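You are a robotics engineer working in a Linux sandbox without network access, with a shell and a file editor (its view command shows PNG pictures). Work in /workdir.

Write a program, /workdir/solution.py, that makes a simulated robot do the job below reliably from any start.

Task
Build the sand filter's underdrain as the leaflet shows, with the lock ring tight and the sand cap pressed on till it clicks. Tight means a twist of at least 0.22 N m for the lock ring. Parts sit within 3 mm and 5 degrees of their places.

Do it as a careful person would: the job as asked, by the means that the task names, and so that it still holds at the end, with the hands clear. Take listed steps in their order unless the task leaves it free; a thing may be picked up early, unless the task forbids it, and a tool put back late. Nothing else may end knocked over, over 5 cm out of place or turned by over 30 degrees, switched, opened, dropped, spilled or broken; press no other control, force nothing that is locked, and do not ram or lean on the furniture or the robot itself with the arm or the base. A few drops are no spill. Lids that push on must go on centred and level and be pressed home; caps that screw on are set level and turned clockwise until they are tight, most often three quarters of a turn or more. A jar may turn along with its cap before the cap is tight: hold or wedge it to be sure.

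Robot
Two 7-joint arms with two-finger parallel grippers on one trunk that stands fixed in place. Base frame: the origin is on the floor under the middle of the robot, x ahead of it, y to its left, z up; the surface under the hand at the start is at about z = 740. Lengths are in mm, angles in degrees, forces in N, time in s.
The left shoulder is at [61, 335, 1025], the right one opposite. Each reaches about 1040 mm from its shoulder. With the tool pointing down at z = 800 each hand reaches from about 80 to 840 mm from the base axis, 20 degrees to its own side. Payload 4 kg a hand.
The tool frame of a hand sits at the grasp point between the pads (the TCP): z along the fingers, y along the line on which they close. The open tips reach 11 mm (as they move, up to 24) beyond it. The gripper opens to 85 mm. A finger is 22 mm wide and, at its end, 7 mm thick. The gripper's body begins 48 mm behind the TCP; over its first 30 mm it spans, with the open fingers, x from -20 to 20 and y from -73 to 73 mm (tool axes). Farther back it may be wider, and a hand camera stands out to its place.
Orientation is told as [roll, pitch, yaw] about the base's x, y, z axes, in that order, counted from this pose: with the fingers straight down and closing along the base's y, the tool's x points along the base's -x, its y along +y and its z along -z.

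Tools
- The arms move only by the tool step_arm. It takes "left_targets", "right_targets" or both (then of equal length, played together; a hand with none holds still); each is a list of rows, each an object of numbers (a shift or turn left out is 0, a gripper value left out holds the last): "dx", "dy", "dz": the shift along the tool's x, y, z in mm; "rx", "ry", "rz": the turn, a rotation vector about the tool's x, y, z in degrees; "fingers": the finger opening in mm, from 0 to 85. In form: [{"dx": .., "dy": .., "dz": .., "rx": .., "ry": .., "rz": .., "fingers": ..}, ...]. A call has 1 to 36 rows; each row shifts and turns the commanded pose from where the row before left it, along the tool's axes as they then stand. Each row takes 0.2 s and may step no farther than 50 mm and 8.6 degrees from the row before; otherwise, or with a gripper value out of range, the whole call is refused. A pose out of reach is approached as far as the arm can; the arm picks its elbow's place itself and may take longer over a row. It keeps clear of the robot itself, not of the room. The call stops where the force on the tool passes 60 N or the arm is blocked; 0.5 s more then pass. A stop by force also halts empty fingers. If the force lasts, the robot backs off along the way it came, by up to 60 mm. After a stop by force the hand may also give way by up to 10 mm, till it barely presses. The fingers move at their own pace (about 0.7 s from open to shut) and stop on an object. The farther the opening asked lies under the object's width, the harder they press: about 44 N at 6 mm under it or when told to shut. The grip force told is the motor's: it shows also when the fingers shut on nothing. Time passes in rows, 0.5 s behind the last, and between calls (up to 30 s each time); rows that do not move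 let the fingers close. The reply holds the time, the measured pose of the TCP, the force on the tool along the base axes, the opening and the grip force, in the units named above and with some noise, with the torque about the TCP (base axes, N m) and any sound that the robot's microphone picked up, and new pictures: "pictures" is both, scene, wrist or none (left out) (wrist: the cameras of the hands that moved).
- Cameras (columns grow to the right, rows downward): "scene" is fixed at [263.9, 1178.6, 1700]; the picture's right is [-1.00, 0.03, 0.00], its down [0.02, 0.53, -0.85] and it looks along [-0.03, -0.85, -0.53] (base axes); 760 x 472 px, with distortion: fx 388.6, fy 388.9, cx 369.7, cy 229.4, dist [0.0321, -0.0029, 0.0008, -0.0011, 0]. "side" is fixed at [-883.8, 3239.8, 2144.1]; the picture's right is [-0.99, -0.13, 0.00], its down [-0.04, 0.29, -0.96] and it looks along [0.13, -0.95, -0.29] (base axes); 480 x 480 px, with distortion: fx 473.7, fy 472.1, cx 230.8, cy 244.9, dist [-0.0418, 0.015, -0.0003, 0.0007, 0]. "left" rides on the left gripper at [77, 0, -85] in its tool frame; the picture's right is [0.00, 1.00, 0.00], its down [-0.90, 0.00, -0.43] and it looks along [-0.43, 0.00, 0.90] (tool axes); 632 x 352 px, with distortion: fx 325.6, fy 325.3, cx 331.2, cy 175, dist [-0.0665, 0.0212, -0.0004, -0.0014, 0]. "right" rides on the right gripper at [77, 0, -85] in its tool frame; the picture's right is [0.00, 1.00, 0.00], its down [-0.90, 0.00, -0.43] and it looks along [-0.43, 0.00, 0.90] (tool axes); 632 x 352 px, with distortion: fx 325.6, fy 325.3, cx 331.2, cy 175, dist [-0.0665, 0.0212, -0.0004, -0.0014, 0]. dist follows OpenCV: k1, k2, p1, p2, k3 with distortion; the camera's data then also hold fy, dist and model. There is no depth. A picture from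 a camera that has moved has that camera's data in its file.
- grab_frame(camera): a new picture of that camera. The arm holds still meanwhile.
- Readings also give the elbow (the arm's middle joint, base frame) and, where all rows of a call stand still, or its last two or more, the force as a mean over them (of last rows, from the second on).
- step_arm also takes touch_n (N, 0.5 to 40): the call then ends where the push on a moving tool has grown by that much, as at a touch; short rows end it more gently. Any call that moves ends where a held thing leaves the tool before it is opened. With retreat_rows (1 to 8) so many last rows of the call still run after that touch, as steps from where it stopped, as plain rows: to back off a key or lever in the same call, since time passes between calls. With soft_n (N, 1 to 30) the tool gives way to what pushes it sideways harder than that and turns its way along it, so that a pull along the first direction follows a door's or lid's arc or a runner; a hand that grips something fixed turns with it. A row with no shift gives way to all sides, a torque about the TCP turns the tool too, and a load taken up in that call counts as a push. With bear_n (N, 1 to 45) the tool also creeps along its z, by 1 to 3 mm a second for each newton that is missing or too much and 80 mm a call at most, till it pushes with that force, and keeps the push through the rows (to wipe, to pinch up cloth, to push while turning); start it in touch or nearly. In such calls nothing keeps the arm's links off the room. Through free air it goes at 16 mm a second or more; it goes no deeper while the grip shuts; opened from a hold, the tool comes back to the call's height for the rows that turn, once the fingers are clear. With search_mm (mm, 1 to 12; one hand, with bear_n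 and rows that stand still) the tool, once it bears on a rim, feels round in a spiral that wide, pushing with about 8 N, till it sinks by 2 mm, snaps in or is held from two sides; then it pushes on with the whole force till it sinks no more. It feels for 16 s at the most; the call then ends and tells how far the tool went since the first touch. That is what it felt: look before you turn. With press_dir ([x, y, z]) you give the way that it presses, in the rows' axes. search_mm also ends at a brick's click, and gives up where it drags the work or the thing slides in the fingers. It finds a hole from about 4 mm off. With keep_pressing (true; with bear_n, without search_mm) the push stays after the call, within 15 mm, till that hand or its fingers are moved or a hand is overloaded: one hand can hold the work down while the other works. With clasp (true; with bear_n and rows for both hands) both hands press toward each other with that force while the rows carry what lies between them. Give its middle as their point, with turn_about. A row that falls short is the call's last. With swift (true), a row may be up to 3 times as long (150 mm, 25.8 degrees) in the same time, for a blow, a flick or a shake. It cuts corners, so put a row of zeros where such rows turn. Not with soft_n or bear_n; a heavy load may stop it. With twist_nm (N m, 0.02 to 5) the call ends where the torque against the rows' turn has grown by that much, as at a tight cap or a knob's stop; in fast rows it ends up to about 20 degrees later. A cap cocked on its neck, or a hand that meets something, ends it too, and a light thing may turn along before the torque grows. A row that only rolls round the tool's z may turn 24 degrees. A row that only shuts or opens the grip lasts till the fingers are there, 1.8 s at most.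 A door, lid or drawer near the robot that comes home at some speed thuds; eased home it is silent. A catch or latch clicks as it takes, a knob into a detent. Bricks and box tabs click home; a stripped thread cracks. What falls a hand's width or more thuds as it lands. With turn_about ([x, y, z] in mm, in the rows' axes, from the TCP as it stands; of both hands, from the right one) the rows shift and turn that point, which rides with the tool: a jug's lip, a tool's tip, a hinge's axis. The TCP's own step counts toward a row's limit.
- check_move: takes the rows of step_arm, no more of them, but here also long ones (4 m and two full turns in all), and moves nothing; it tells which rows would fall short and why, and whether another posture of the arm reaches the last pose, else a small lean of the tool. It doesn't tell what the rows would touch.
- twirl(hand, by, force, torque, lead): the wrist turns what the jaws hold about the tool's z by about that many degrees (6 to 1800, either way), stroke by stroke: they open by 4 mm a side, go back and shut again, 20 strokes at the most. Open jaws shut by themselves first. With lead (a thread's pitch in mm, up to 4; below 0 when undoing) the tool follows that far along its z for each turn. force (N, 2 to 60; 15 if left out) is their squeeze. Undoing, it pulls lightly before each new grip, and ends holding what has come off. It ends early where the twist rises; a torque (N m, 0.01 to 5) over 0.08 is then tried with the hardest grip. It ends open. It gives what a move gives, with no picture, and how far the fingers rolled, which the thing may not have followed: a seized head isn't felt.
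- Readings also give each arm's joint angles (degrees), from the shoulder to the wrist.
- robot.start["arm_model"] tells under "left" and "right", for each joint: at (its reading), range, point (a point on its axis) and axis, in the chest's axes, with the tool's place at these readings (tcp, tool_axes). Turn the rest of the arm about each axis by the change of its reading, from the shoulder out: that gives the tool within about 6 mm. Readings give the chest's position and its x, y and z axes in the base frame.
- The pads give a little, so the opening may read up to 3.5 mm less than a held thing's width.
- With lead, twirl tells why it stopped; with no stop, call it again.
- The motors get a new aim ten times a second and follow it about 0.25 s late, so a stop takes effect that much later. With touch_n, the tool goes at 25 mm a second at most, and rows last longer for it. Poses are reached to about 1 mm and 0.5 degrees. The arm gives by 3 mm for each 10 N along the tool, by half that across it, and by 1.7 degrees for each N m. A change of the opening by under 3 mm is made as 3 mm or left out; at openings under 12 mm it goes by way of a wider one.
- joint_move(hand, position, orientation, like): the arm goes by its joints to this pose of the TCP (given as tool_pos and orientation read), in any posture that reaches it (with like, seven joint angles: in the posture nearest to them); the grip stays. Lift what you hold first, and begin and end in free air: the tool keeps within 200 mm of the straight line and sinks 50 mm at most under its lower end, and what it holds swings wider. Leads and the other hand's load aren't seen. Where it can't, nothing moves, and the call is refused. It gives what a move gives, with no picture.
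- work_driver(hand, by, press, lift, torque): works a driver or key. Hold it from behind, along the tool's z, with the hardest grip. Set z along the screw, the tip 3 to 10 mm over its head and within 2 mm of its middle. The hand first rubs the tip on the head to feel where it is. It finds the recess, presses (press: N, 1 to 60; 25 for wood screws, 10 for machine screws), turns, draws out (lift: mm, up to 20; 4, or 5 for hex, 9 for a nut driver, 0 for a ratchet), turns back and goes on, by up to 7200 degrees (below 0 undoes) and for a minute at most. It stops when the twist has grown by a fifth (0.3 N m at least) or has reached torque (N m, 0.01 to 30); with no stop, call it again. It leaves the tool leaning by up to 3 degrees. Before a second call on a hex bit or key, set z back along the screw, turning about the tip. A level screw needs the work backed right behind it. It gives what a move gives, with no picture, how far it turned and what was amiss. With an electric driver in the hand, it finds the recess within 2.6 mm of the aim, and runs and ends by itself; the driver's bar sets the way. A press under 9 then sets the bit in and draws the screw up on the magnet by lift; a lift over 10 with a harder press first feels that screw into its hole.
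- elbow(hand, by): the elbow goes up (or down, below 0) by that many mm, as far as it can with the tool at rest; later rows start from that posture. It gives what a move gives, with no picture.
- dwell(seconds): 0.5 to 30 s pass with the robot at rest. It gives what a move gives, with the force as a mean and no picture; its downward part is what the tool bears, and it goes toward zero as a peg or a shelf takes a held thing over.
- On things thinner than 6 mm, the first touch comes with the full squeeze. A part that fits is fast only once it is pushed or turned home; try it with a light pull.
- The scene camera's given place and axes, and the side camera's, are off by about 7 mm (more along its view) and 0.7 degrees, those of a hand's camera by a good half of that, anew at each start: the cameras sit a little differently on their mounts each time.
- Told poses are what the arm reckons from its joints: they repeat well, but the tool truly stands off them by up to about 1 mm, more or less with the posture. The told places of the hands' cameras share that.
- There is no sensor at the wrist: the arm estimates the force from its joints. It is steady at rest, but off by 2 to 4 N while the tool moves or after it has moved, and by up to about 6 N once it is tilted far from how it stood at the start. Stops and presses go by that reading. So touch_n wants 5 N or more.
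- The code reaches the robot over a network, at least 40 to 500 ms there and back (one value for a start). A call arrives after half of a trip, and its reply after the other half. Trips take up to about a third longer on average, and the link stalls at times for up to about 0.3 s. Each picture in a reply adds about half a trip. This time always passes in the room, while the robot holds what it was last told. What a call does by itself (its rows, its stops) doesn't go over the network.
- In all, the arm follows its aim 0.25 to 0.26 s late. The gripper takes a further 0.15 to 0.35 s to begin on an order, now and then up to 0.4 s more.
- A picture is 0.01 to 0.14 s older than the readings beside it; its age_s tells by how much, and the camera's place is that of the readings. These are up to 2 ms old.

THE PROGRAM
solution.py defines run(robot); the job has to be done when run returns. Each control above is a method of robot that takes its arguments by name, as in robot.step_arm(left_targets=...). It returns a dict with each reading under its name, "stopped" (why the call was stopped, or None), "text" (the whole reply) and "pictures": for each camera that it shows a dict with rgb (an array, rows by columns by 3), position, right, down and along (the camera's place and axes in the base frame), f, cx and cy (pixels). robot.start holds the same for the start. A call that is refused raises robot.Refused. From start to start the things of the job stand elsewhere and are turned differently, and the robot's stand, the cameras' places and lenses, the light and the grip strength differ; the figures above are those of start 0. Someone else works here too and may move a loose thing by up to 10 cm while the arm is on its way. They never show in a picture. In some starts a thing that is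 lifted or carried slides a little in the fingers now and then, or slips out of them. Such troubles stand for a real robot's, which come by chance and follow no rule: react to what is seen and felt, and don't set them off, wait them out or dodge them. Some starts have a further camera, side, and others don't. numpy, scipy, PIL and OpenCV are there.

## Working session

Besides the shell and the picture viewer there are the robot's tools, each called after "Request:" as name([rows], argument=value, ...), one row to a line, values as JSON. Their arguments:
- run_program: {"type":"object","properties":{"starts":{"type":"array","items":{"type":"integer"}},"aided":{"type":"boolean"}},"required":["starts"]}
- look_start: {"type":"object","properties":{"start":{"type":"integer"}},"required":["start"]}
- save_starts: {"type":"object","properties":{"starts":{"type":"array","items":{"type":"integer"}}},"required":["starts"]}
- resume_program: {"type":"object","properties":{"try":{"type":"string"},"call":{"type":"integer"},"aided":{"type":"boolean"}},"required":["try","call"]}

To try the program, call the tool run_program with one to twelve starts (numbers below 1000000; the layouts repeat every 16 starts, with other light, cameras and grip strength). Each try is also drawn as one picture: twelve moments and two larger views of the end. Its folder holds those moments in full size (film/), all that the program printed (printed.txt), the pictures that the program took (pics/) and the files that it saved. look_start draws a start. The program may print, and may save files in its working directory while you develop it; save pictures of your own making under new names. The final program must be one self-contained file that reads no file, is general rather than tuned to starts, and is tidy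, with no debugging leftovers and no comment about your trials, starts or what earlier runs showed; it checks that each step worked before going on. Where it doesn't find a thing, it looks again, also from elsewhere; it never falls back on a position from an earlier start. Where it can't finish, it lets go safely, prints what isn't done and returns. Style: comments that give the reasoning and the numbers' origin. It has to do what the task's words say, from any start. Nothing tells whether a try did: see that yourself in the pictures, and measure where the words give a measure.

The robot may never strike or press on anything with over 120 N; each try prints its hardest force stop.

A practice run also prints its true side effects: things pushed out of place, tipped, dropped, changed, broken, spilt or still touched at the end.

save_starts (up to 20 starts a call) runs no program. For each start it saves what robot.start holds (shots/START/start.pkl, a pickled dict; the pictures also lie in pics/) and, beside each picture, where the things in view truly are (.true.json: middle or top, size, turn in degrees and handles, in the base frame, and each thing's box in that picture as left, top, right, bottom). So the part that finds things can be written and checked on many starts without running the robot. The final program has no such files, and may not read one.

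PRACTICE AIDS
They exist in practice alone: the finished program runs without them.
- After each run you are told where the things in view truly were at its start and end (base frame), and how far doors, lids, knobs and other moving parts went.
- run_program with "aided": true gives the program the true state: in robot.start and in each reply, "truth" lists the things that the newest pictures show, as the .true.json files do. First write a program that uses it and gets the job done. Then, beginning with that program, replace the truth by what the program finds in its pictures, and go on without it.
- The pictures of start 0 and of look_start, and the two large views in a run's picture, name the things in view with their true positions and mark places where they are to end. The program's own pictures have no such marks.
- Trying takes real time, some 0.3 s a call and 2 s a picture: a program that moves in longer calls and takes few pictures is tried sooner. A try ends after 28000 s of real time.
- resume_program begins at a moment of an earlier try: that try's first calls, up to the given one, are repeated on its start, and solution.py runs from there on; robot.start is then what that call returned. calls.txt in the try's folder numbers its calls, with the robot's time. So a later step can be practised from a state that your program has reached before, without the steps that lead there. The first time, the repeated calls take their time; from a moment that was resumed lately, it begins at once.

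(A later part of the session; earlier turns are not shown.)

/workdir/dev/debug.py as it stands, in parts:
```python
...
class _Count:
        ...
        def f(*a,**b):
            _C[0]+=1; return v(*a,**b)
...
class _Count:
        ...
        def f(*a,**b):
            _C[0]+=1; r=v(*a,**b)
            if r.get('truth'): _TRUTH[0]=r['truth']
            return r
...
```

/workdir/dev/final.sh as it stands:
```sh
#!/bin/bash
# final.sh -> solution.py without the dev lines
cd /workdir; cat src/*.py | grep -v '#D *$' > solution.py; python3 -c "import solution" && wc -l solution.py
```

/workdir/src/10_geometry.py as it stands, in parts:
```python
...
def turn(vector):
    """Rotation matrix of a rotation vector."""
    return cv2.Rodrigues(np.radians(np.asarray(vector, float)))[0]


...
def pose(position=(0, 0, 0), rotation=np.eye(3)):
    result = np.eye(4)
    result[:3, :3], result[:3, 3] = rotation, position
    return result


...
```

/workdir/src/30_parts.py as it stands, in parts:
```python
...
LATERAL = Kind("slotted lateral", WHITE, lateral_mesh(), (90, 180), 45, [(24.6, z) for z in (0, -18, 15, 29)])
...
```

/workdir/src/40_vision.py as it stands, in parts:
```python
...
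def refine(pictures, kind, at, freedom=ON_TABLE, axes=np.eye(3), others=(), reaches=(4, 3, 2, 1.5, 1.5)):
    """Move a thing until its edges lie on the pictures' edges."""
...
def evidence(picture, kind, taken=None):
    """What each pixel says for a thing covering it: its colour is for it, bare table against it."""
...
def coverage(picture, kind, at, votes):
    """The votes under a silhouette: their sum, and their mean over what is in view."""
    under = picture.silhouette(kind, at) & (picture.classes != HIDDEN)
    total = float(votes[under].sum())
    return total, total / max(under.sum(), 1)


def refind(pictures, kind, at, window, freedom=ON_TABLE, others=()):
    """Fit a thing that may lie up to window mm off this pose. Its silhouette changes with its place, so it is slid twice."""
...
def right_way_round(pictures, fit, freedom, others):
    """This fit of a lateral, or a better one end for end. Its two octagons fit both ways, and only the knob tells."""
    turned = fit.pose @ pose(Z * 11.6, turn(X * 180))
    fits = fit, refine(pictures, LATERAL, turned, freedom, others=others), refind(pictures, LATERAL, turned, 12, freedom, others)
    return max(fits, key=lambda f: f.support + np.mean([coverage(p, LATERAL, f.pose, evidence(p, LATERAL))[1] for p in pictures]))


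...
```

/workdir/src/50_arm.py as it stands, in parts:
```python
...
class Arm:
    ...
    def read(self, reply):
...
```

```bash
cd /workdir && cat src/60_world.py && export OMP_NUM_THREADS=1 OPENBLAS_NUM_THREADS=1 && dev/final.sh && python3 dev/lint.py
```

```text
# ---------------------------------------------------------------------------
# What lies where.
# ---------------------------------------------------------------------------

class World:
    """The table and the things on it, kept up to date from every picture."""

    def __init__(self):
        self.table = TABLE
        self.border = None                      # outline of the table top, as far as seen
        self.things = []

    def all(self, kind):
        return [t for t in self.things if t.kind is kind]

    def one(self, kind):
        return next(iter(self.all(kind)), None)

    def missing(self):
        return [kind for kind in PARTS + (HOLDER,)
                if sum(not t.doubt for t in self.all(kind)) < (8 if kind is LATERAL else 1)]

    def room_on_table(self, point):
        return cv2.pointPolygonTest(self.border, (float(point[0]), float(point[1])), True)

    def map_table(self, pictures):
        """The table top is the convex hull of all that shows its colour."""
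        points = [] if self.border is None else [self.border]
        for picture in pictures:
            teal = cv2.morphologyEx((picture.classes == TEAL).astype(np.uint8), cv2.MORPH_OPEN, np.ones((15, 15)))
            if teal.any():
                corners = cv2.convexHull(cv2.findNonZero(teal))[:, 0]
                points.append(picture.on_plane(corners, Z * self.table)[:, :2].astype(np.float32))
        if not points:
            raise Setback("the table isn't in view")
        self.border = cv2.convexHull(np.vstack(points))[:, 0]

    def map_leaflet(self, pictures):
        """Search for the board as a white area with bare table before it and to both its sides."""
        best, spans = np.array([800.0, 0.0, 0.0]), ((280, 20), (360, 30), (30, 5))
        for margin in (24, 6):
            ups, sides = np.array([0.1, 0.2, 0.3, 0.45])[:, None] * (139, 0, 263), np.linspace(-185, 185, 12)[:, None] * Y
            inside = np.vstack([sides + margin * unit((139, 0, 263)), ups + Y * (210 - margin), ups - Y * (210 - margin)])
            outside = np.vstack([sides - X * margin, ups + Y * (210 + margin), ups - Y * (210 + margin)])
            grid = np.stack(np.meshgrid(*[np.arange(-s, s + 0.1, d) for s, d in spans]), -1).reshape(-1, 3) + best
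            score = np.zeros(len(grid))
            for yaw in np.unique(grid[:, 2]):
                rows = grid[:, 2] == yaw
                origins = np.column_stack([grid[rows, :2], np.full(rows.sum(), self.table)])[:, None]
                for picture in pictures:
                    a, b = (picture.class_at(picture.project((origins + points @ turn(Z * yaw).T).reshape(-1, 3)))
                            .reshape(rows.sum(), -1) for points in (inside, outside))
                    score[rows] += np.sum(((a == WHITE) & (b == TEAL)) - 1.0 * (a == TEAL), 1)
            best, spans = grid[score.argmax()], ((32, 4), (40, 5), (6, 1))
        self.things = [t for t in self.things if t.kind is not LEAFLET]
        if score.max() > 12:
            self.things.append(Thing(LEAFLET, pose((*best[:2], self.table), turn(Z * best[2]))))

    def others(self, thing):
        return [t for t in self.things if t is not thing and not t.doubt]

    def track(self, picture, thing, window=12.0):
        """Refit a thing near its last pose. Returns the fit and the mean vote under it."""
        kind, others = thing.kind, self.others(thing)
        freedom = ON_TABLE if thing.ready(self.table) else PROPPED
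        fit = refine([picture], kind, thing.pose, freedom, others=others, reaches=(3, 2, 1.5, 1.5))
        if fit.support < 0.85:
            fit = best_fit([fit, refind([picture], kind, thing.pose, window, freedom, others)])
        if kind is LATERAL and fit.share > 0.8:
            fit = right_way_round([picture], fit, freedom, others)
        return fit, coverage(picture, kind, fit.pose, evidence(picture, kind))[1]

    def locate(self, thing, pictures):
        """Find a thing that may have fallen over, or onto others, in pictures from different sides."""
        kind, others = thing.kind, self.others(thing)
        fits = [refine(pictures, kind, thing.pose, FREE, others=others)]
        if fits[0].support > 0.6 and not thing.ready(self.table):
            fits += look_alikes(pictures, kind, fits[0], others)
        takens = [off_table(picture) for picture in pictures]
        for picture, taken in zip(pictures, takens):
            for other in others:
                if other.kind.colour in hues(kind) and picture.may_show(other):
                    taken |= grow(picture.silhouette(other.kind, other.pose), 8 if other.kind is LEAFLET else 2)
        tried = []
        for point in sightings(pictures, kind, takens, self.table):
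            if max(f.support for f in fits) > 0.85 or len(tried) == 3:
                break
            views = [n for n, p in enumerate(pictures) if p.class_at(p.project(point[None]))[0] != HIDDEN][:3]
            if len(views) > 1 and all(norm(point - other) > 25 for other in tried):
                tried.append(point)
                fits += fit_anyhow([pictures[n] for n in views], kind, point, [takens[n] for n in views], others)
        fits = [f for f in fits
                if f.support > 0.6 and f.share > 0.35 and carry(f.pose, kind.mesh.points)[:, 2].min() > self.table - 5]
        log('   locate', kind.name, tried, [round(f.support, 2) for f in fits]) #D
        if fits:
            thing.pose, thing.doubt = best_fit(fits).pose, 0.0
            if thing.ready(self.table, 6, 4):
                thing.settle(self.table)
                thing.pose = refine(pictures, kind, thing.pose, others=others).pose
            log('   located', thing.middle, 'tilt', thing.tilt, 'yaw', thing.yaw, 'low', thing.cloud[:, 2].min() - self.table) #D
        truth(kind.name) #D

    def observe(self, picture, skip=()):
        """Bring the map in line with a picture. Returns the things that it bears out."""
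        taken, confirmed = off_table(picture), []
        for thing in self.things:
            if thing.doubt or not picture.may_show(thing):
                continue
            if thing.kind is not LEAFLET and not thing.built_in and thing not in skip:
                fit, vote = self.track(picture, thing)
                if fit.support > 0.65 and fit.share > 0.3 and vote > 0.2:
                    confirmed.append(thing)
                    if fit.share > 0.55:
                        thing.pose = fit.pose
                elif fit.share > 0.3 and (vote < -0.2 or fit.share > 0.7 and fit.support < 0.55 and thing.kind is not PIPE):
                    thing.doubt = 100.0         # it is gone from there, by 10 cm at most if someone moved it
                    continue
            taken |= grow(picture.silhouette(thing.kind, thing.pose), 8 if thing.kind is LEAFLET else 3)
        unsure = [t for t in self.things if t not in confirmed and not t.built_in and t not in skip]
        kinds = [kind for kind in PARTS + (HOLDER,) if kind in self.missing() or any(t.kind is kind for t in unsure)]
        for kind, fit in detect(picture, kinds, taken, self.table, self.others(None)):
            found = Thing(kind, fit.pose)
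            if fit.support < 0.7 or fit.share < 0.55 or self.room_on_table(found.middle) < 0:
                continue
            # It is a thing that was missed at its place, else a new one, else one that has moved unseen.
            same = sorted((t for t in unsure if t.kind is kind), key=lambda t: (not t.doubt, norm(t.middle - found.middle)))
            near = [t for t in same if norm(t.middle - found.middle) < (25 if not t.doubt else 130)]
            if not near and len(self.all(kind)) < (8 if kind is LATERAL else 1):
                self.things.append(found)
            elif same:
                found = (near + same)[0]
                unsure.remove(found)
            else:
                continue
            # One picture isn't enough to tell how a fallen thing lies.
            found.pose = fit.pose
            found.doubt = 0.0 if found.ready(self.table) else 30.0
            confirmed.append(found)
        return confirmed

    def calibrate(self, arm, pictures):
        """Find the mount, and the table's height, at which the things keep their places in all these pictures."""
        things = [t for t in self.others(None) if t.kind in PARTS and t.kind is not PIPE]
        motion, errors = np.zeros(6), [np.inf]
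        for window in (14, 4):
            seen = []
            for picture in pictures:
                for i, thing in enumerate(things):
                    if picture.may_show(thing):
                        fit, vote = self.track(picture, thing, window)
                        if fit.support > 0.7 and fit.share > 0.7 and vote > 0.3:
                            seen.append((picture, i, picture.project(carry(fit.pose, [thing.kind.middle]))[0]))
            if len(seen) < 12:
                return False
            middles = np.array([t.middle for t in things])

            def misfit(x):
                mount = moved(GIVEN_MOUNT, GIVEN_MOUNT, x[:6])
                places = middles + np.column_stack([x[7:].reshape(-1, 2), np.full(len(things), x[6])])
                for picture in pictures:
                    picture.mount_at(mount)
                pixels = np.concatenate([p.project(places[i:i + 1])[0] - pixel for p, i, pixel in seen])
                # The task gives the mount's error as about 4 mm and 0.4 degrees; a sighting is good to 0.5 px.
                return np.concatenate([pixels / 0.5, x[:3] / 8, x[3:6] / 0.8, x[6:] / 30])

            x = least_squares(misfit, np.concatenate([motion, np.zeros(1 + 2 * len(things))]), loss="soft_l1").x
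            errors, motion = np.abs(misfit(x)[:2 * len(seen)]) * 0.5, x[:6]
            for thing, shift in zip(things, x[7:].reshape(-1, 2)):
                thing.pose = shifted(thing.pose, (*shift, 0))
            self.set_table(self.table + x[6])
        arm.mount, arm.table = moved(GIVEN_MOUNT, GIVEN_MOUNT, motion), self.table
        return np.median(errors) < 0.8

    def set_table(self, height):
        for thing in self.things:
            thing.pose = shifted(thing.pose, Z * (height - self.table))
        self.table = height

    def obstacles(self, but=()):
        """Points on all things; one that has gone astray blocks the whole patch where it may be."""
        clouds = [np.zeros((0, 3))]
        for thing in self.things:
            if thing not in but:
                clouds.append(thing.cloud)
                if thing.doubt and thing.kind is PIPE:
                    clouds += [thing.cloud[::20] + r * level(a) for r in (50, 100) for a in range(0, 360, 20)]
        return np.vstack(clouds)


def clearance(arm, p, opening, points, limit=40.0):
    """The least distance from the hand at pose p, its forearm and what it holds, to these points."""
    boxes = hand_boxes(opening)
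    local = carry(inverse(p), points)
    local = local[(np.abs(local[:, :2]).max(1) < 100 + limit) & (local[:, 2] < boxes[0, 1, 2] + limit)]
    wrist, back = backed(p, HAND)[:3, 3], -arm.forearm(p)
    tall = points[points[:, 2] > wrist[2] - 50 - limit] - wrist
    forearm = np.linalg.norm(tall - np.clip(tall @ back, 0, FOREARM)[:, None] * back, axis=1) - 50       # it is 100 thick
    gap = min(gap_to_boxes(boxes, local), forearm.min(initial=limit))
    if arm.held is not None:
        gap = min(gap, thing_clearance(arm.held.kind, p @ arm.grip, points, limit))
    return gap


def headroom(arm, p, opening):
    """How far the hand behind the pads stays over the table."""
    return lowest(hand_boxes(opening)[2:], p) - arm.table


def thing_clearance(kind, at, points, limit=40.0):
    """The least distance from the cylinder round a thing to these points."""
    local = carry(inverse(at), points) - kind.middle
    out = np.maximum(np.hypot(local[:, 0], local[:, 1]) - kind.radius, 0)
    beyond = np.maximum(np.abs(local[:, 2]) - kind.length / 2, 0)
    return float(np.hypot(out, beyond).min(initial=limit))


2274 solution.py
unused top ['run']
attrs set, never read set()
unused in locate {'taken'}
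long []
['    log = np.log(cv2.GaussianBlur(rgb, (0, 0), 0.9) + 6)', '    trials = []', '            trials += [(*slide(picture, kind, at, votes, 8), kind, tilt, votes) for _, at in tried[:3]]', '    trials.sort(key=lambda t: -t[0])', '    for total, at, kind, tilt, votes in trials[:7]:', '        if total < max(0.6 * trials[0][0], 30):', '    step, trials = 12 if kind.size > 45 else 20, []', '            trials.append((sum(totals), shifted(at, shift)))', '    poses = [at for _, at in sorted(trials, key=lambda t: -t[0])[:40]]']
```

```bash
cd /workdir && sed -n 250,418p src/80_job.py; awk '{ if (length($0)>126) print FILENAME": "FNR": "length($0) }' solution.py
```

```text
        self.travel(arm, shifted(tools[n], Z * 40))
        picture = self.look(arm)
        self.check_grip(arm, picture)
        slot = slots(self.find_hub([picture]).pose)[n]
        if not alike(slot_tool(slot), tools[n], 15, 15):
            hub.built_in = bool(self.built(LATERAL))    # a bare hub is put back on the site
            raise Setback("the hub has been moved")
        if blockers(n, 3) not in ([], [lateral]):
            raise Setback("something lies before the notch")
        self.slip_in(arm, slot)
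        lateral.built_in = True
        self.let_go(arm)
        lateral.pose = slot
        fit = world.track(arm.look(), lateral)[0]
        log('   seated', fit.support, fit.share, (fit.pose[:3, 3] - slot[:3, 3]) @ slot[:3, :3], angle_between(fit.pose[:3, 2], slot[:3, 2])) #D
        if fit.support < 0.55 or not alike(fit.pose, slot, 6, 9):
            lateral.built_in, lateral.doubt = False, 30.0
            raise Setback("a lateral doesn't lie in its notch")
        return None if self.loose(LATERAL) else self.check_star()

    def look_at_work(self):
        """Pictures of the work from three sides."""
        arm, hub, pictures = self.use(self.working), self.built(HUB), []
        for twist in sorted((-120, 0, 120), key=lambda t: t * np.copysign(1, -arm.twist(arm.tool))):
            yaw = heading(hub.middle - arm.shoulder) + 180 - twist
            view = pose(hub.pose[:3, 3] + Z * 280 - level(yaw) * 45, tool_axes(yaw))
            self.travel(arm, arm.within_reach(view), fingers=85)
            pictures.append(arm.look())
        return pictures

    def check_star(self):
        """The cover will lock the laterals in, so all of them are looked at once more before it goes on."""
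        pictures = self.look_at_work()
        self.refit(pictures, self.built(HUB))
        seen = self.find_laterals(pictures)
        for lateral in self.world.all(LATERAL):
            if lateral not in seen:
                lateral.built_in, lateral.doubt = False, 30.0
        if len(seen) < 8:
            raise Setback("only %d laterals are seen in their notches" % len(seen))

    def line_up(self, arm, twist):
        """Look at the spigot or the pipe from just beside the held part. Returns the frame at its top."""
        kind, post = arm.held.kind, self.built(PIPE) or self.built(HUB)
        beside = pose((kind.radius + 18, 0, PIPE_SLIDE + 7 if kind is PIPE else 22))
        for _ in range(3):
            top = carry(post.pose, Z * post.kind.length)
            views = {a: pose(top, turn(Z * a)) @ beside @ inverse(arm.grip) for a in range(0, 360, 10)}
            yaw = min(views, key=lambda a: (not arm.reaches(views[a]), abs(arm.twist(views[a]) - twist)))
            self.travel(arm, views[yaw])
            picture = arm.look()
            self.check_grip(arm, picture)
            if post.kind is HUB:
                self.find_hub([picture])
            else:
                self.find_pipe([picture])
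            found = pose(carry(post.pose, Z * post.kind.length), swing(Z, post.axis) @ turn(Z * yaw))
            if norm(found[:3, 3] - top) < 8:    # else it was seen at too much of a slant
                return found
        raise Setback("the hub doesn't stay in its place")

    def find_pipe(self, pictures):
        """The pipe may lean a little in the bore."""
        pipe = self.built(PIPE)
        fit = refine(pictures, PIPE, pipe.pose, (3, 3, 0, 1, 1, 0),
                     others=self.world.others(pipe), reaches=(8, 5, 3, 2, 1.5))
        log('   pipe', fit.support, fit.share, fit.pose[:3, 3] - self.world.one(HUB).pose[:3, 3], fit.pose[:3, 2] * 175) #D
        if fit.support < 0.5:
            raise Setback("the standpipe isn't where it was")
        pipe.pose = fit.pose

    def hook_seal(self, arm, top):
        """The inner finger fills the seal's hole, so the seal has to drop the last 22 mm. It only drops if no
        part of it lies on the rim: its far side is hooked over the spigot, drawn up against it, and levelled."""
        def at(out, up, tilt):
            return top @ pose((0, out, up), turn(X * -tilt)) @ inverse(arm.grip)

        # A tilt of 12 degrees puts the far side 3 mm under the rim and the near side 4 mm over it.
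        arm.settle(at(2, 9, 12))
        self.expect(arm.go(at(2, 0.5, 12), 4, touch_n=7))
        self.expect(arm.go(at(-1.2, 0.5, 12)))
        arm.follow([at(-0.9, -0.5, 8), at(-0.6, -1.5, 4), at(-0.3, -2.2, 2), at(-0.2, -3.5, 1)], touch_n=6)

    def find_seal(self, picture):
        """Refit the seal on the spigot, where it may hang at any height and lean any way, and the hub under it."""
        hub, seal, votes = self.built(HUB), self.world.one(SEAL), evidence(picture, SEAL)
        # With 1 mm of play it can lean by 10 degrees on the spigot, and by 20 where one side hangs on the rim.
        hangs = [pose(Z * up) for up in (SEAL.seat, 44, 50, 56, HUB.length)]
        hangs += [pose(Z * up, turn(level(a) * tilt))
                  for up, tilt in ((44, 10), (52, 10), (56, 20)) for a in range(0, 360, 30)]
        starts = (slide(picture, SEAL, hub.pose @ hang, votes, 10)[1] for hang in hangs)
        fit = best_fit(refine([picture], SEAL, start, FREE, others=[hub], reaches=WIDE) for start in starts)
        log('   find seal', fit.support, fit.share, carry(fit.pose, SEAL.middle) - hub.pose[:3, 3], angle_between(fit.pose[:3, 2], Z)) #D
        truth('seal', 'filter hub') #D
        if fit.support < 0.6:
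            seal.doubt = 30.0
            raise Setback("the sealing ring isn't on the spigot")
        seal.pose = fit.pose
        self.move_built(pose(np.append(seal.pose[:2, 3] - hub.pose[:2, 3], 0)))     # hooking it on draws the hub along
        self.refit([picture], hub, MOUTH)

    def press_seal(self, arm):
        """The seal may catch aslant as it drops. The fingers straddle the spigot and push it home, one on its high side."""
        def over_spigot(yaw):
            return pose(self.seat_of(SEAL, HUB.length + 14 + tip_reach(38))[:3, 3], tool_axes(yaw))

        seal, yaw = self.world.one(SEAL), yaw_of(arm.aim)
        depth = HUB.length + 14 - SEAL.seat - SEAL.length
        for _ in range(5):
            self.travel(arm, over_spigot(yaw), fingers=38)
            self.find_seal(arm.look())
            high, on_rim = heading(-seal.axis), seal.cloud[:, 2].max() > self.world.table + HUB.length + 2
            if on_rim or seal.tilt > 8:
                yaw = min(high + 90, high - 90, key=lambda a: abs(arm.twist(over_spigot(a))))
            self.travel(arm, over_spigot(yaw))
            if on_rim:
                # A straight push only wedges a side that hangs on the rim, so the shut fingers wipe it down and outward.
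                arm.set_fingers(0)
                arm.settle(shifted(over_spigot(yaw), level(high) * 13), 0.8)
                arm.nudge((level(high) - Z) * 13, step=3, touch_n=12)
                log('   wiped seal', arm.reply['stopped'], carry(arm.tool, Z * tip_reach(0)) - self.built(HUB).pose[:3, 3], arm.force) #D
                self.expect(arm.nudge(Z * 14))
                arm.set_fingers(38)
                continue
            arm.settle(over_spigot(yaw), 0.8)
            got = self.lower(arm, depth, touch=9)
            log('   pressed seal', got, 'of', depth, arm.force) #D
            self.expect(arm.nudge(Z * got, step=15))
            if got > depth - 4:
                break
        self.expect(arm.go(viewpoint(backed(arm.aim, -14))))

    def thread_on(self, arm):
        """Lower the held part over the spigot or the pipe, or the pipe into the spigot, down to where it rests."""
        thing, kind = arm.held, arm.held.kind
        rest = self.seat_of(kind)[2, 3]
        first = -140 if kind is LOCK else np.clip(arm.twist(arm.tool), -100, 100)
        # Further tries look from other sides, from where a picture errs in other ways.
        for twist in first - np.copysign((0, 70, 140), first):
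            top = self.line_up(arm, twist)
            if kind is SEAL:
                return self.hook_seal(arm, top)
            drift = np.zeros(3)
            for aside in (0, 0, 1, -1):         # the play is under 1 mm, and the arm drifts by as much on its way down
                arm.settle(top @ pose(X * aside - drift + Z * 5) @ inverse(arm.grip))
                self.lower(arm, thing.pose[2, 3] - rest + 5)
                log('   lowered', carry(inverse(top), thing.pose[:3, 3]), 'height', thing.pose[2, 3] - self.world.table, 'seat', kind.seat, arm.force) #D
                if thing.pose[2, 3] < rest + 4:     # a held part's height is known to about 2.5 mm
                    return None
                drift = np.clip(drift + (carry(inverse(top), thing.pose[:3, 3]) - X * aside) * (0.7, 0.7, 0), -1, 1)
            self.expect(arm.nudge(Z * (top[2, 3] + 15 - thing.pose[2, 3]), step=10))
        raise Setback("the %s doesn't go on" % kind.name)

    def seat_of(self, kind, height=None):
        """Where a part rests when it is put on: on the hub's axis, or on the pipe's if it rides on that."""
        post = self.built(PIPE) if kind in (BASKET, SHIELD, CAP) else self.built(HUB)
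        height = height or (THREAD if kind is LOCK else kind.seat)
        return post.pose @ pose(Z * (self.world.table + height - post.pose[2, 3]))

    @staticmethod
    def on_seat(at, seat):
        """One picture gives the height to about 2 mm and the tilt to 3 degrees; the limits are twice that and more."""
        return norm(at[:3, 3] - seat[:3, 3]) < 5.5 and angle_between(at[:3, 2], seat[:3, 2]) < 8

    def confirm(self, arm, thing, height=None):
        """See that a part which has been let go sits level and centred on its seat; in doubt, from three sides."""
        kind, step = thing.kind, np.copysign(70, arm.twist(arm.tool))
        thing.pose = self.seat_of(kind, height)
        for spin in (0, step, step):
solution.py: 607: 129
solution.py: 608: 130
solution.py: 1535: 128
```

```bash
cd /workdir && export OMP_NUM_THREADS=1 OPENBLAS_NUM_THREADS=1 && python3 - <<'E'
import re
p='src/40_vision.py'
s=open(p).read()
old='''    fits = fit, refine(pictures, LATERAL, turned, freedom, others=others), refind(pictures, LATERAL, turned, 12, freedom, others)
    return max(fits, key=lambda f: f.support + np.mean([coverage(p, LATERAL, f.pose, evidence(p, LATERAL))[1] for p in pictures]))
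'''
new='''    fits = [fit, refine(pictures, LATERAL, turned, freedom, others=others),
            refind(pictures, LATERAL, turned, 12, freedom, others)]
    votes = [np.mean([coverage(p, LATERAL, f.pose, evidence(p, LATERAL))[1] for p in pictures]) for f in fits]
    return fits[np.argmax([f.support + vote for f, vote in zip(fits, votes)])]
'''
assert old in s
s=s.replace(old,new)
old='''    turned = fit.pose @ pose(Z * 11.6, turn(X * 180))
'''
new='''    turned = fit.pose @ pose(Z * 11.6, turn(X * 180))       # this shift lays the octagons on one another
'''
assert old in s
s=s.replace(old,new)
open(p,'w').write(s)
E
grep -n "LATERAL = " -B3 -A10 src/30_parts.py; dev/build.sh
```

```text
67-
68-WHITE, GREY, BLACK, RED, ORANGE, YELLOW, GREEN, BLUE, TEAL, HIDDEN = range(10)
69-HUB = Kind("filter hub", BLACK, hub_mesh(), (0, 180, 119), 45, [(32.5, 48)], tips=36)
70:LATERAL = Kind("slotted lateral", WHITE, lateral_mesh(), (90, 180), 45, [(24.6, z) for z in (0, -18, 15, 29)])
71-COVER = Kind("hub cover", GREY, round_mesh(
72-    (17.5, 0), (44.3, 0), (44.3, 3.2), (25.8, 5.5), (25.8, 13.5), (17.5, 13.5)),
73-    (0, 180), pinches=[(51.6, 11)], tips=6.3, seat=24.3)
74-SEAL = Kind("sealing ring", RED, round_mesh((17.5, 0), (25, 0), (25, 7.5), (17.5, 7.5)),
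75-            (0, 90), pinches=[(11, 6.5)], tips=1.5, seat=38, aside=19.1)
76-LOCK = Kind("lock ring", BLUE, round_mesh((17.4, 0), (27.8, 0), (27.8, 16), (17.4, 16)),
77-            (0, 90), pinches=[(55.6, 8)], tips=3, seat=46)
78-PIPE = Kind("standpipe", WHITE, round_mesh(
79-    (10, 0), (12, 0), (12.5, 1.5), (12.5, 112.4), (15.4, 112.4), (16.5, 113.6), (16.5, 116.4), (12.5, 116.4),
80-    (12.5, 173.6), (11.4, 175), (10, 175), sides=32),
2401 solution.py
```

Request:
run_program(starts=[209,203,212], aided=true)

```text
start 209: the program ran to its end; ended at 725 s after 459 calls; force stops 0; side effects: none; picture: runs/043_start209/film.png
truly, at the start (base frame, mm): filter hub middle [599.0, -111.0, 772.0], turned 0.0 degrees; slotted lateral middle [813.0, 183.0, 754.0], turned -10.0 degrees; slotted lateral middle [664.0, 113.0, 754.0], turned 103.0 degrees; slotted lateral middle [509.0, 61.0, 754.0], turned -156.0 degrees; slotted lateral middle [820.0, 292.0, 754.0], turned 70.0 degrees; slotted lateral middle [470.0, 361.0, 754.0], turned -101.0 degrees; slotted lateral middle [497.0, 157.0, 754.0], turned 171.0 degrees; slotted lateral middle [604.0, 259.0, 754.0], turned -88.0 degrees; slotted lateral middle [874.0, 390.0, 754.0], turned -5.0 degrees; hub cover middle [467.0, -155.0, 747.0], turned 17.0 degrees; sealing ring middle [522.0, -385.0, 744.0], turned -27.0 degrees; standpipe middle [827.0, -141.0, 827.0], turned 112.0 degrees; diffuser basket middle [766.0, -215.0, 756.0], turned 14.0 degrees; diffuser shield middle [484.0, -36.0, 746.0], turned -62.0 degrees; lock ring middle [656.0, -509.0, 748.0], turned 2.0 degrees; sand cap middle [488.0, -253.0, 751.0], turned -91.0 degrees
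truly, at the end (base frame, mm): filter hub middle [583.0, 9.0, 772.0], turned -33.0 degrees; slotted lateral middle [665.0, 26.0, 754.0], turned 12.0 degrees; slotted lateral middle [629.0, 79.0, 754.0], turned 57.0 degrees; slotted lateral middle [513.0, 56.0, 754.0], turned 147.0 degrees; slotted lateral middle [566.0, 92.0, 754.0], turned 102.0 degrees; slotted lateral middle [537.0, -61.0, 754.0], turned -123.0 degrees; slotted lateral middle [501.0, -8.0, 754.0], turned -168.0 degrees; slotted lateral middle [600.0, -73.0, 754.0], turned -78.0 degrees; slotted lateral middle [653.0, -37.0, 754.0], turned -33.0 degrees; hub cover middle [582.0, 10.0, 771.0], turned 8.0 degrees; standpipe middle [583.0, 9.0, 861.0], turned 127.0 degrees; diffuser basket middle [584.0, 9.0, 905.0], turned 39.0 degrees; diffuser shield middle [583.0, 9.0, 927.0], turned -77.0 degrees; lock ring middle [583.0, 9.0, 794.0], turned 158.0 degrees; sand cap middle [583.0, 9.0, 949.0], turned -66.0 degrees
Setback: the slotted lateral isn't where it was
The lock ring holds a twist of 0.32 N m.
The underdrain is built.

start 203: the program ran to its end; ended at 796 s after 436 calls; force stops 0; side effects: none; picture: runs/043_start203/film.png
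truly, at the start (base frame, mm): filter hub middle [438.0, 276.0, 772.0], turned 71.0 degrees; slotted lateral middle [446.0, -110.0, 754.0], turned 93.0 degrees; slotted lateral middle [616.0, 187.0, 754.0], turned 118.0 degrees; slotted lateral middle [609.0, -27.0, 754.0], turned -41.0 degrees; slotted lateral middle [469.0, 59.0, 754.0], turned -89.0 degrees; slotted lateral middle [725.0, 395.0, 754.0], turned 97.0 degrees; slotted lateral middle [444.0, 421.0, 754.0], turned -37.0 degrees; slotted lateral middle [629.0, 373.0, 754.0], turned -90.0 degrees; slotted lateral middle [576.0, 78.0, 754.0], turned 0.0 degrees; hub cover middle [837.0, -269.0, 747.0], turned -177.0 degrees; sealing ring middle [643.0, -430.0, 744.0], turned -136.0 degrees; standpipe middle [684.0, -222.0, 827.0], turned -77.0 degrees; diffuser basket middle [462.0, -238.0, 756.0], turned 118.0 degrees; diffuser shield middle [813.0, -383.0, 746.0], turned -33.0 degrees; lock ring middle [618.0, -157.0, 748.0], turned -4.0 degrees; sand cap middle [469.0, -435.0, 751.0], turned -123.0 degrees
truly, at the end (base frame, mm): filter hub middle [501.0, -4.0, 772.0], turned 50.0 degrees; slotted lateral middle [494.0, 81.0, 754.0], turned 95.0 degrees; slotted lateral middle [555.0, 61.0, 754.0], turned 51.0 degrees; slotted lateral middle [507.0, -87.0, 754.0], turned -86.0 degrees; slotted lateral middle [416.0, -9.0, 754.0], turned -176.0 degrees; slotted lateral middle [584.0, 4.0, 754.0], turned 6.0 degrees; slotted lateral middle [437.0, 52.0, 754.0], turned 139.0 degrees; slotted lateral middle [446.0, -67.0, 754.0], turned -131.0 degrees; slotted lateral middle [565.0, -58.0, 754.0], turned -40.0 degrees; hub cover middle [501.0, -4.0, 771.0], turned -147.0 degrees; sealing ring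 middle [501.0, -4.0, 782.0], turned -111.0 degrees; standpipe middle [501.0, -4.0, 861.0], turned -52.0 degrees; diffuser basket middle [501.0, -4.0, 905.0], turned 143.0 degrees; diffuser shield middle [501.0, -3.0, 927.0], turned 7.0 degrees; lock ring middle [501.0, -4.0, 794.0], turned 120.0 degrees; sand cap middle [501.0, -4.0, 949.0], turned -78.0 degrees
The lock ring holds a twist of 0.34 N m.
The underdrain is built.

start 212: the program ran to its end; ended at 805 s after 498 calls; force stops 0; side effects: none; picture: runs/043_start212/film.png
truly, at the start (base frame, mm): filter hub middle [778.0, 60.0, 772.0], turned -1.0 degrees; slotted lateral middle [723.0, 502.0, 754.0], turned -93.0 degrees; slotted lateral middle [776.0, 311.0, 754.0], turned 112.0 degrees; slotted lateral middle [580.0, 215.0, 754.0], turned -16.0 degrees; slotted lateral middle [488.0, 265.0, 754.0], turned -91.0 degrees; slotted lateral middle [482.0, 504.0, 754.0], turned -76.0 degrees; slotted lateral middle [644.0, 569.0, 754.0], turned -61.0 degrees; slotted lateral middle [633.0, 403.0, 754.0], turned 91.0 degrees; slotted lateral middle [758.0, 220.0, 754.0], turned 180.0 degrees; hub cover middle [538.0, -311.0, 747.0], turned 118.0 degrees; sealing ring middle [548.0, -175.0, 744.0], turned -146.0 degrees; standpipe middle [829.0, -247.0, 827.0], turned 27.0 degrees; diffuser basket middle [653.0, 75.0, 756.0], turned -13.0 degrees; diffuser shield middle [789.0, -354.0, 746.0], turned -165.0 degrees; lock ring middle [503.0, -24.0, 748.0], turned -95.0 degrees; sand cap middle [732.0, -68.0, 751.0], turned 19.0 degrees
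truly, at the end (base frame, mm): filter hub middle [555.0, 2.0, 772.0], turned -40.0 degrees; slotted lateral middle [471.0, -6.0, 754.0], turned -174.0 degrees; slotted lateral middle [620.0, -51.0, 754.0], turned -39.0 degrees; slotted lateral middle [639.0, 10.0, 754.0], turned 7.0 degrees; slotted lateral middle [546.0, 85.0, 754.0], turned 96.0 degrees; slotted lateral middle [563.0, -82.0, 754.0], turned -85.0 degrees; slotted lateral middle [501.0, -63.0, 754.0], turned -130.0 degrees; slotted lateral middle [608.0, 67.0, 754.0], turned 52.0 degrees; slotted lateral middle [490.0, 55.0, 754.0], turned 141.0 degrees; hub cover middle [555.0, 2.0, 771.0], turned 120.0 degrees; standpipe middle [555.0, 2.0, 861.0], turned 56.0 degrees; diffuser basket middle [555.0, 1.0, 905.0], turned -33.0 degrees; diffuser shield middle [555.0, 2.0, 927.0], turned -125.0 degrees; lock ring middle [555.0, 2.0, 794.0], turned 39.0 degrees; sand cap middle [555.0, 2.0, 949.0], turned 4.0 degrees
Setback: the fingers met something on their way down
Setback: left hand: stopped in row 7 (left hand): the held thing left the tool; the commanded pose is now the measured one
The filter hub slipped out of the fingers.
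Setback: the slotted lateral isn't where it was
The lock ring holds a twist of 0.37 N m.
The underdrain is built.
```

```bash
cd /workdir && for r in 043_start209 043_start203 043_start212; do echo == $r; grep -n -E "laterals|refit|SETBACK" runs/$r/log.txt | cut -c1-260 | awk 'NR>0' | tail -32; done; python3 dev/check.py 043
```

```text
== 043_start209
76:[183]    refit filter hub 0.9 0.4 [579.99   9.82 740.03] moved [-0.   0.2  0. ] -0.14
91:[202]    refit filter hub 0.93 0.4 [579.91   9.16 740.03] moved [-0.08 -0.66  0.  ] 0.59
108:[223]    refit filter hub 0.73 0.33 [580.31   9.05 740.03] moved [ 0.4 -0.1  0. ] -0.62
126:[246]    refit filter hub 0.87 0.35 [580.69   9.07 740.03] moved [0.37 0.01 0.  ] -0.15
144:[269]    refit filter hub 0.88 0.37 [580.46   8.78 740.03] moved [-0.23 -0.28  0.  ] 0.17
156:[283] SETBACK the slotted lateral isn't where it was
179:[315]    refit filter hub 0.74 0.34 [580.12   8.19 740.03] moved [-0.34 -0.59  0.  ] 0.07
212:[363]    refit filter hub 0.7 0.31 [580.46   8.25 740.03] moved [0.34 0.06 0.  ] 0.4
239:[396]    refit filter hub 0.75 0.28 [580.99   8.18 740.03] moved [ 0.53 -0.08  0.  ] -0.23
249:[416]    refit filter hub 0.65 0.73 [580.58   9.24 740.03] moved [-0.41  1.06  0.  ] -0.31
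250:[416]    laterals 8 -8.89 [array([ 0.5, -0.6]), array([ 1.2, -1.2]), array([0.4, 0.3]), array([0.9, 0.5]), array([ 0.3, -0.4]), array([ 0.2, -0.1]), array([ 0.5, -0. ]), array([ 0.5, -0.3])]
259:[432]    refit filter hub 0.74 0.43 [580.5    9.41 740.03] moved [-0.07  0.17  0.  ] 0.23
260:[432]    refit spigot's mouth 1.0 1.0 [580.55   9.36 740.03] moved [ 0.04 -0.06  0.  ] -0.0
278:[459]    refit hub cover 0.84 0.78 [580.7    9.41 764.42] moved [0.15 0.05 0.  ] -0.0
279:[459]    refit spigot's mouth 1.0 1.0 [581.03   8.73 740.12] moved [ 0.33 -0.68  0.  ] -0.0
286:[468]    refit spigot's mouth 0.98 1.0 [582.37   7.57 740.12] moved [-0.58  0.08  0.  ] -0.0
301:[491]    refit hub cover 0.76 0.52 [582.41   7.95 764.42] moved [0.03 0.38 0.  ] -0.0
302:[491]    refit spigot's mouth 1.0 1.0 [582.48   7.84 740.12] moved [ 0.07 -0.11  0.  ] -0.0
311:[504]    refit lock ring 0.94 0.84 [583.     7.7  794.12] moved [ 0.53 -0.14  0.  ] -0.0
312:[504]    laterals 3 -11.92 [array([3.1, 4.2]), array([4.3, 5.7]), array([1.7, 2.3])]
346:[590]    refit lock ring 0.93 0.81 [582.78   8.86 786.12] moved [-0.52  0.66  0.  ] -0.0
347:[590]    laterals 5 -33.71 [array([0.9, 0.5]), array([0.8, 0.6]), array([0.8, 0.7]), array([0.7, 0.8]), array([0.8, 0.7])]
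366:[604]    refit lock ring 0.88 0.74 [582.08   9.39 786.12] moved [-0.7   0.54  0.  ] -0.0
450:[717]    refit lock ring 0.98 0.7 [582.58   9.2  786.12] moved [ 0.5 -0.2  0. ] -0.0
451:[717]    laterals 8 -33.58 [array([0.4, 0.2]), array([0.4, 0.2]), array([0.3, 0.5]), array([0.4, 0.7]), array([0.5, 0.4]), array([0.5, 0.5]), array([0.3, 0.4]), array([0.3, 0.5])]
== 043_start203
76:[202]    refit filter hub 0.96 0.42 [499.65  -0.7  739.49] moved [ 0.25 -0.04  0.  ] -0.11
93:[229]    refit filter hub 0.82 0.45 [500.33  -1.09 740.85] moved [ 0.67 -0.4   0.  ] -0.68
109:[250]    refit filter hub 0.69 0.43 [500.28  -1.71 740.85] moved [-0.04 -0.61  0.  ] 0.06
127:[276]    refit filter hub 0.75 0.43 [501.04  -2.12 740.85] moved [ 0.75 -0.41  0.  ] -0.08
145:[304]    refit filter hub 0.89 0.38 [499.71  -0.89 739.49] moved [-1.32  1.22  0.  ] 0.29
162:[332]    refit filter hub 0.87 0.37 [499.73  -0.98 739.49] moved [ 0.01 -0.09  0.  ] 0.06
178:[357]    refit filter hub 0.79 0.32 [499.5   -1.92 739.49] moved [-0.23 -0.94  0.  ] 0.22
195:[390]    refit filter hub 0.78 0.32 [500.13  -2.01 739.49] moved [ 0.63 -0.09  0.  ] -0.43
204:[410]    refit filter hub 0.67 0.69 [500.04  -1.93 739.49] moved [-0.09  0.09  0.  ] 0.02
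205:[410]    laterals 8 29.0 [array([0.5, 0. ]), array([0.5, 0.1]), array([ 0.6, -0.4]), array([ 0.7, -0.2]), array([ 0.6, -0.3]), array([ 0.4, -0.4]), array([1., 1.]), array([0.8, 0.4])]
226:[457]    refit filter hub 0.51 0.54 [500.56  -2.72 740.85] moved [ 0.53 -0.8   0.  ] -0.97
227:[457]    refit spigot's mouth 1.0 1.0 [500.57  -2.7  740.85] moved [0.   0.02 0.  ] 0.0
242:[480]    refit hub cover 0.85 0.83 [499.74  -2.56 765.15] moved [-0.83  0.14  0.  ] 0.0
243:[480]    refit spigot's mouth 0.89 1.0 [500.23  -2.94 740.85] moved [ 0.49 -0.38  0.  ] 0.0
250:[492]    refit spigot's mouth 0.69 1.0 [499.59  -2.49 740.85] moved [0.86 0.33 0.  ] 0.0
271:[530]    refit hub cover 0.84 0.54 [499.25  -2.35 765.15] moved [-0.34  0.14  0.  ] 0.0
272:[530]    refit spigot's mouth 0.95 1.0 [499.51  -2.49 740.85] moved [ 0.26 -0.14  0.  ] 0.0
281:[544]    refit lock ring 0.94 0.85 [500.57  -1.69 794.85] moved [1.06 0.81 0.  ] 0.0
282:[544]    laterals 5 27.24 [array([1.9, 2.4]), array([1.8, 2.4]), array([1.9, 2.9]), array([2.7, 3.5]), array([2.6, 2.9])]
317:[643]    refit lock ring 0.97 0.83 [501.33  -3.3  786.85] moved [-0.67 -1.    0.  ] 0.0
318:[643]    laterals 3 49.0 [array([0.5, 0.8]), array([0.7, 0. ]), array([1.5, 1.8])]
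337:[658]    refit lock ring 0.96 0.85 [501.23  -3.06 786.85] moved [-0.1   0.25  0.  ] 0.0
424:[782]    refit lock ring 0.96 0.73 [501.57  -3.57 786.85] moved [ 0.34 -0.52  0.  ] 0.0
425:[782]    laterals 8 49.44 [array([1.1, 1.1]), array([0.6, 0.4]), array([ 0.7, -0.2]), array([ 1. , -0.7]), array([ 1.1, -0.7]), array([ 1. , -0.1]), array([1. , 0.4]), array([1.4, 1.2])]
== 043_start212
47:[141] SETBACK the fingers met something on their way down
80:[192] SETBACK left hand: stopped in row 7 (left hand): the held thing left the tool; the commanded pose is now the measured one
101:[224]    refit filter hub 0.96 0.43 [550.01   0.55 740.02] moved [ 0.13 -0.19  0.  ] 0.01
120:[250]    refit filter hub 0.93 0.41 [549.7    0.93 740.02] moved [-0.31  0.38  0.  ] -0.14
137:[274]    refit filter hub 0.96 0.4 [549.32   0.65 740.02] moved [-0.38 -0.28  0.  ] 0.39
155:[303]    refit filter hub 0.88 0.36 [549.81   1.25 740.02] moved [0.49 0.59 0.  ] -0.49
167:[319] SETBACK the slotted lateral isn't where it was
178:[337]    refit filter hub 0.8 0.37 [550.21   0.21 740.02] moved [ 0.41 -1.04  0.  ] -0.21
196:[362]    refit filter hub 0.82 0.33 [550.37  -0.57 740.02] moved [ 0.15 -0.77  0.  ] 0.33
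224:[400]    refit filter hub 0.9 0.36 [549.88   0.   740.02] moved [-0.49  0.57  0.  ] -0.06
254:[440]    refit filter hub 0.83 0.32 [550.66  -0.04 740.02] moved [ 0.78 -0.04  0.  ] -0.19
266:[461]    refit filter hub 0.71 0.72 [551.74   0.14 740.02] moved [1.08 0.18 0.  ] 0.12
267:[461]    laterals 8 32.63 [array([ 0.3, -0. ]), array([1. , 1.2]), array([1. , 0.7]), array([0.7, 0.2]), array([ 1.2, -0.8]), array([ 1.8, -1.3]), array([ 1.5, -1.2]), array([ 0.5, -0.5])]
276:[479]    refit filter hub 0.64 0.41 [552.07   0.29 740.25] moved [0.33 0.15 0.  ] -0.27
277:[479]    refit spigot's mouth 1.0 1.0 [552.17   0.42 740.25] moved [0.1  0.13 0.  ] -0.0
292:[498]    refit hub cover 0.91 0.76 [552.38   1.15 764.55] moved [0.21 0.74 0.  ] -0.0
293:[498]    refit spigot's mouth 1.0 1.0 [551.83   0.94 740.25] moved [-0.54 -0.22  0.  ] -0.0
299:[506]    refit spigot's mouth 0.77 1.0 [551.31   0.31 740.25] moved [-0.28  1.06  0.  ] -0.0
314:[528]    refit hub cover 0.83 0.45 [552.54   0.12 764.55] moved [ 1.23 -0.18  0.  ] -0.0
315:[528]    refit spigot's mouth 0.98 1.0 [552.45  -0.05 740.25] moved [-0.09 -0.18  0.  ] -0.0
327:[544]    refit lock ring 0.94 0.88 [554.86   0.79 794.25] moved [2.41 0.85 0.  ] -0.0
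328:[544]    laterals 2 27.88 [array([4.3, 6. ]), array([3.1, 4.1])]
363:[632]    refit lock ring 0.95 0.82 [555.02   1.15 786.25] moved [0.22 0.55 0.  ] -0.0
364:[632]    laterals 4 5.21 [array([1.4, 1.8]), array([1. , 1.5]), array([0.2, 0.1]), array([0.4, 0.2])]
385:[649]    refit lock ring 0.89 0.78 [555.17   1.34 786.25] moved [0.15 0.19 0.  ] -0.0
484:[791]    refit lock ring 0.95 0.73 [555.72   2.01 786.25] moved [0.55 0.67 0.  ] -0.0
485:[791]    laterals 8 5.49 [array([0.6, 1.1]), array([1.1, 1.3]), array([1.4, 0.9]), array([0.9, 0. ]), array([1. , 0.5]), array([ 0.8, -0.5]), array([ 0.7, -0.2]), array([0.2, 0.6])]
== 043_start203
   1.4/+0 | 0.7/+1 | 1.5/-1 | 2.7/-1 | 1.0/+1 | 2.0/-1 | 1.7/-1 | 0.3/+0 | cover 0.0 t0 | ring 0.2 t0 | standp 0.4 t0 | basket 0.0 t0 | shield 1.0 t0 | ring 0.0 t0 | cap 0.0 t0
[457]    refit filter hub 0.51 0.54 [500.56  -2.72 740.85] moved [ 0.53 -0.8   0.  ] -0.97
[492]    refit spigot's mouth 0.69 1.0 [499.59  -2.49 740.85] moved [0.86 0.33 0.  ] 0.0
[511]    located [ 680.29 -335.08  753.85] tilt 0.0 yaw 0.0 low 0.0
[702]    at grasp 0.68 0.86 shift [-0.67 -0.04  1.36] [-0.01 -1.1  -0.03] in tool [-7.69  0.71 29.36] q [2.5, 66.4, 20.7, 48.9, -25.4, 52.1, 16.9]
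[707]    grip [-7.53  0.   29.51] free 0.66 0.67 [-0.67  0.2   1.04] [ 0.   -0.19 -0.  ] 36.1
   relocations 3  last twists ['0.15', '0.19', '0.25', '0.27', '0.32', '0.34'] grip ['31.7']
== 043_start209
   0.5/+0 | 0.5/+0 | 1.3/+0 | 1.0/+0 | 0.5/+0 | 0.5/+0 | 0.5/+0 | 0.5/+0 | cover 1.4 t0 | standp 0.4 t0 | basket 1.0 t0 | shield 0.0 t0 | ring 0.0 t0 | cap 0.0 t0
[283] SETBACK the slotted lateral isn't where it was
   relocations 5  last twists ['0.09', '0.15', '0.21', '0.24', '0.3', '0.32'] grip ['33.9']
== 043_start212
   0.8/+1 | 1.2/+1 | 0.8/+2 | 1.8/+1 | 0.8/+0 | 0.7/+0 | 1.2/+2 | 1.2/+1 | cover 0.0 t0 | standp 0.4 t0 | basket 1.0 t0 | shield 0.0 t0 | ring 0.0 t0 | cap 0.0 t0
[141] SETBACK the fingers met something on their way down
[192]    follow left {} [550.1  -0.4 829.2] F [-1.2  1.2  1.3] open 21.6 stopped in row 7 (left hand): the held thing left the tool; the commanded pose is now the measured one
[192] SETBACK left hand: stopped in row 7 (left hand): the held thing left the tool; the commanded pose is now the measured one
[230]    down [-2.75  0.38  0.21] [ 0.1 -0.1  0.9] [42.5, 46.4, 8.8, 92.4, -9.8, 41.9, -16.8]
[319] SETBACK the slotted lateral isn't where it was
[474]    at grasp 0.69 0.87 shift [ 0.04  0.06 -0.21] [-0.04 -0.57 -0.  ] in tool [-0.03 -0.72 27.35] q [2.9, 43.7, 1.4, 99.6, -1.7, 36.8, -0.7]
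[544]    refit lock ring 0.94 0.88 [554.86   0.79 794.25] moved [2.41 0.85 0.  ] -0.0
[649]    grip [-43.05   0.   151.97] free 0.61 0.58 [-0.44  0.03  0.32] [-0.13 -0.07 -0.04] 24.8
[704]    grip [-7.32  0.   29.  ] free 0.64 0.62 [-0.23 -0.27 -0.06] [0.   0.02 0.  ] 34.8
   relocations 6  last twists ['0.15', '0.14', '0.19', '0.24', '0.27', '0.37'] grip ['34.4']
```

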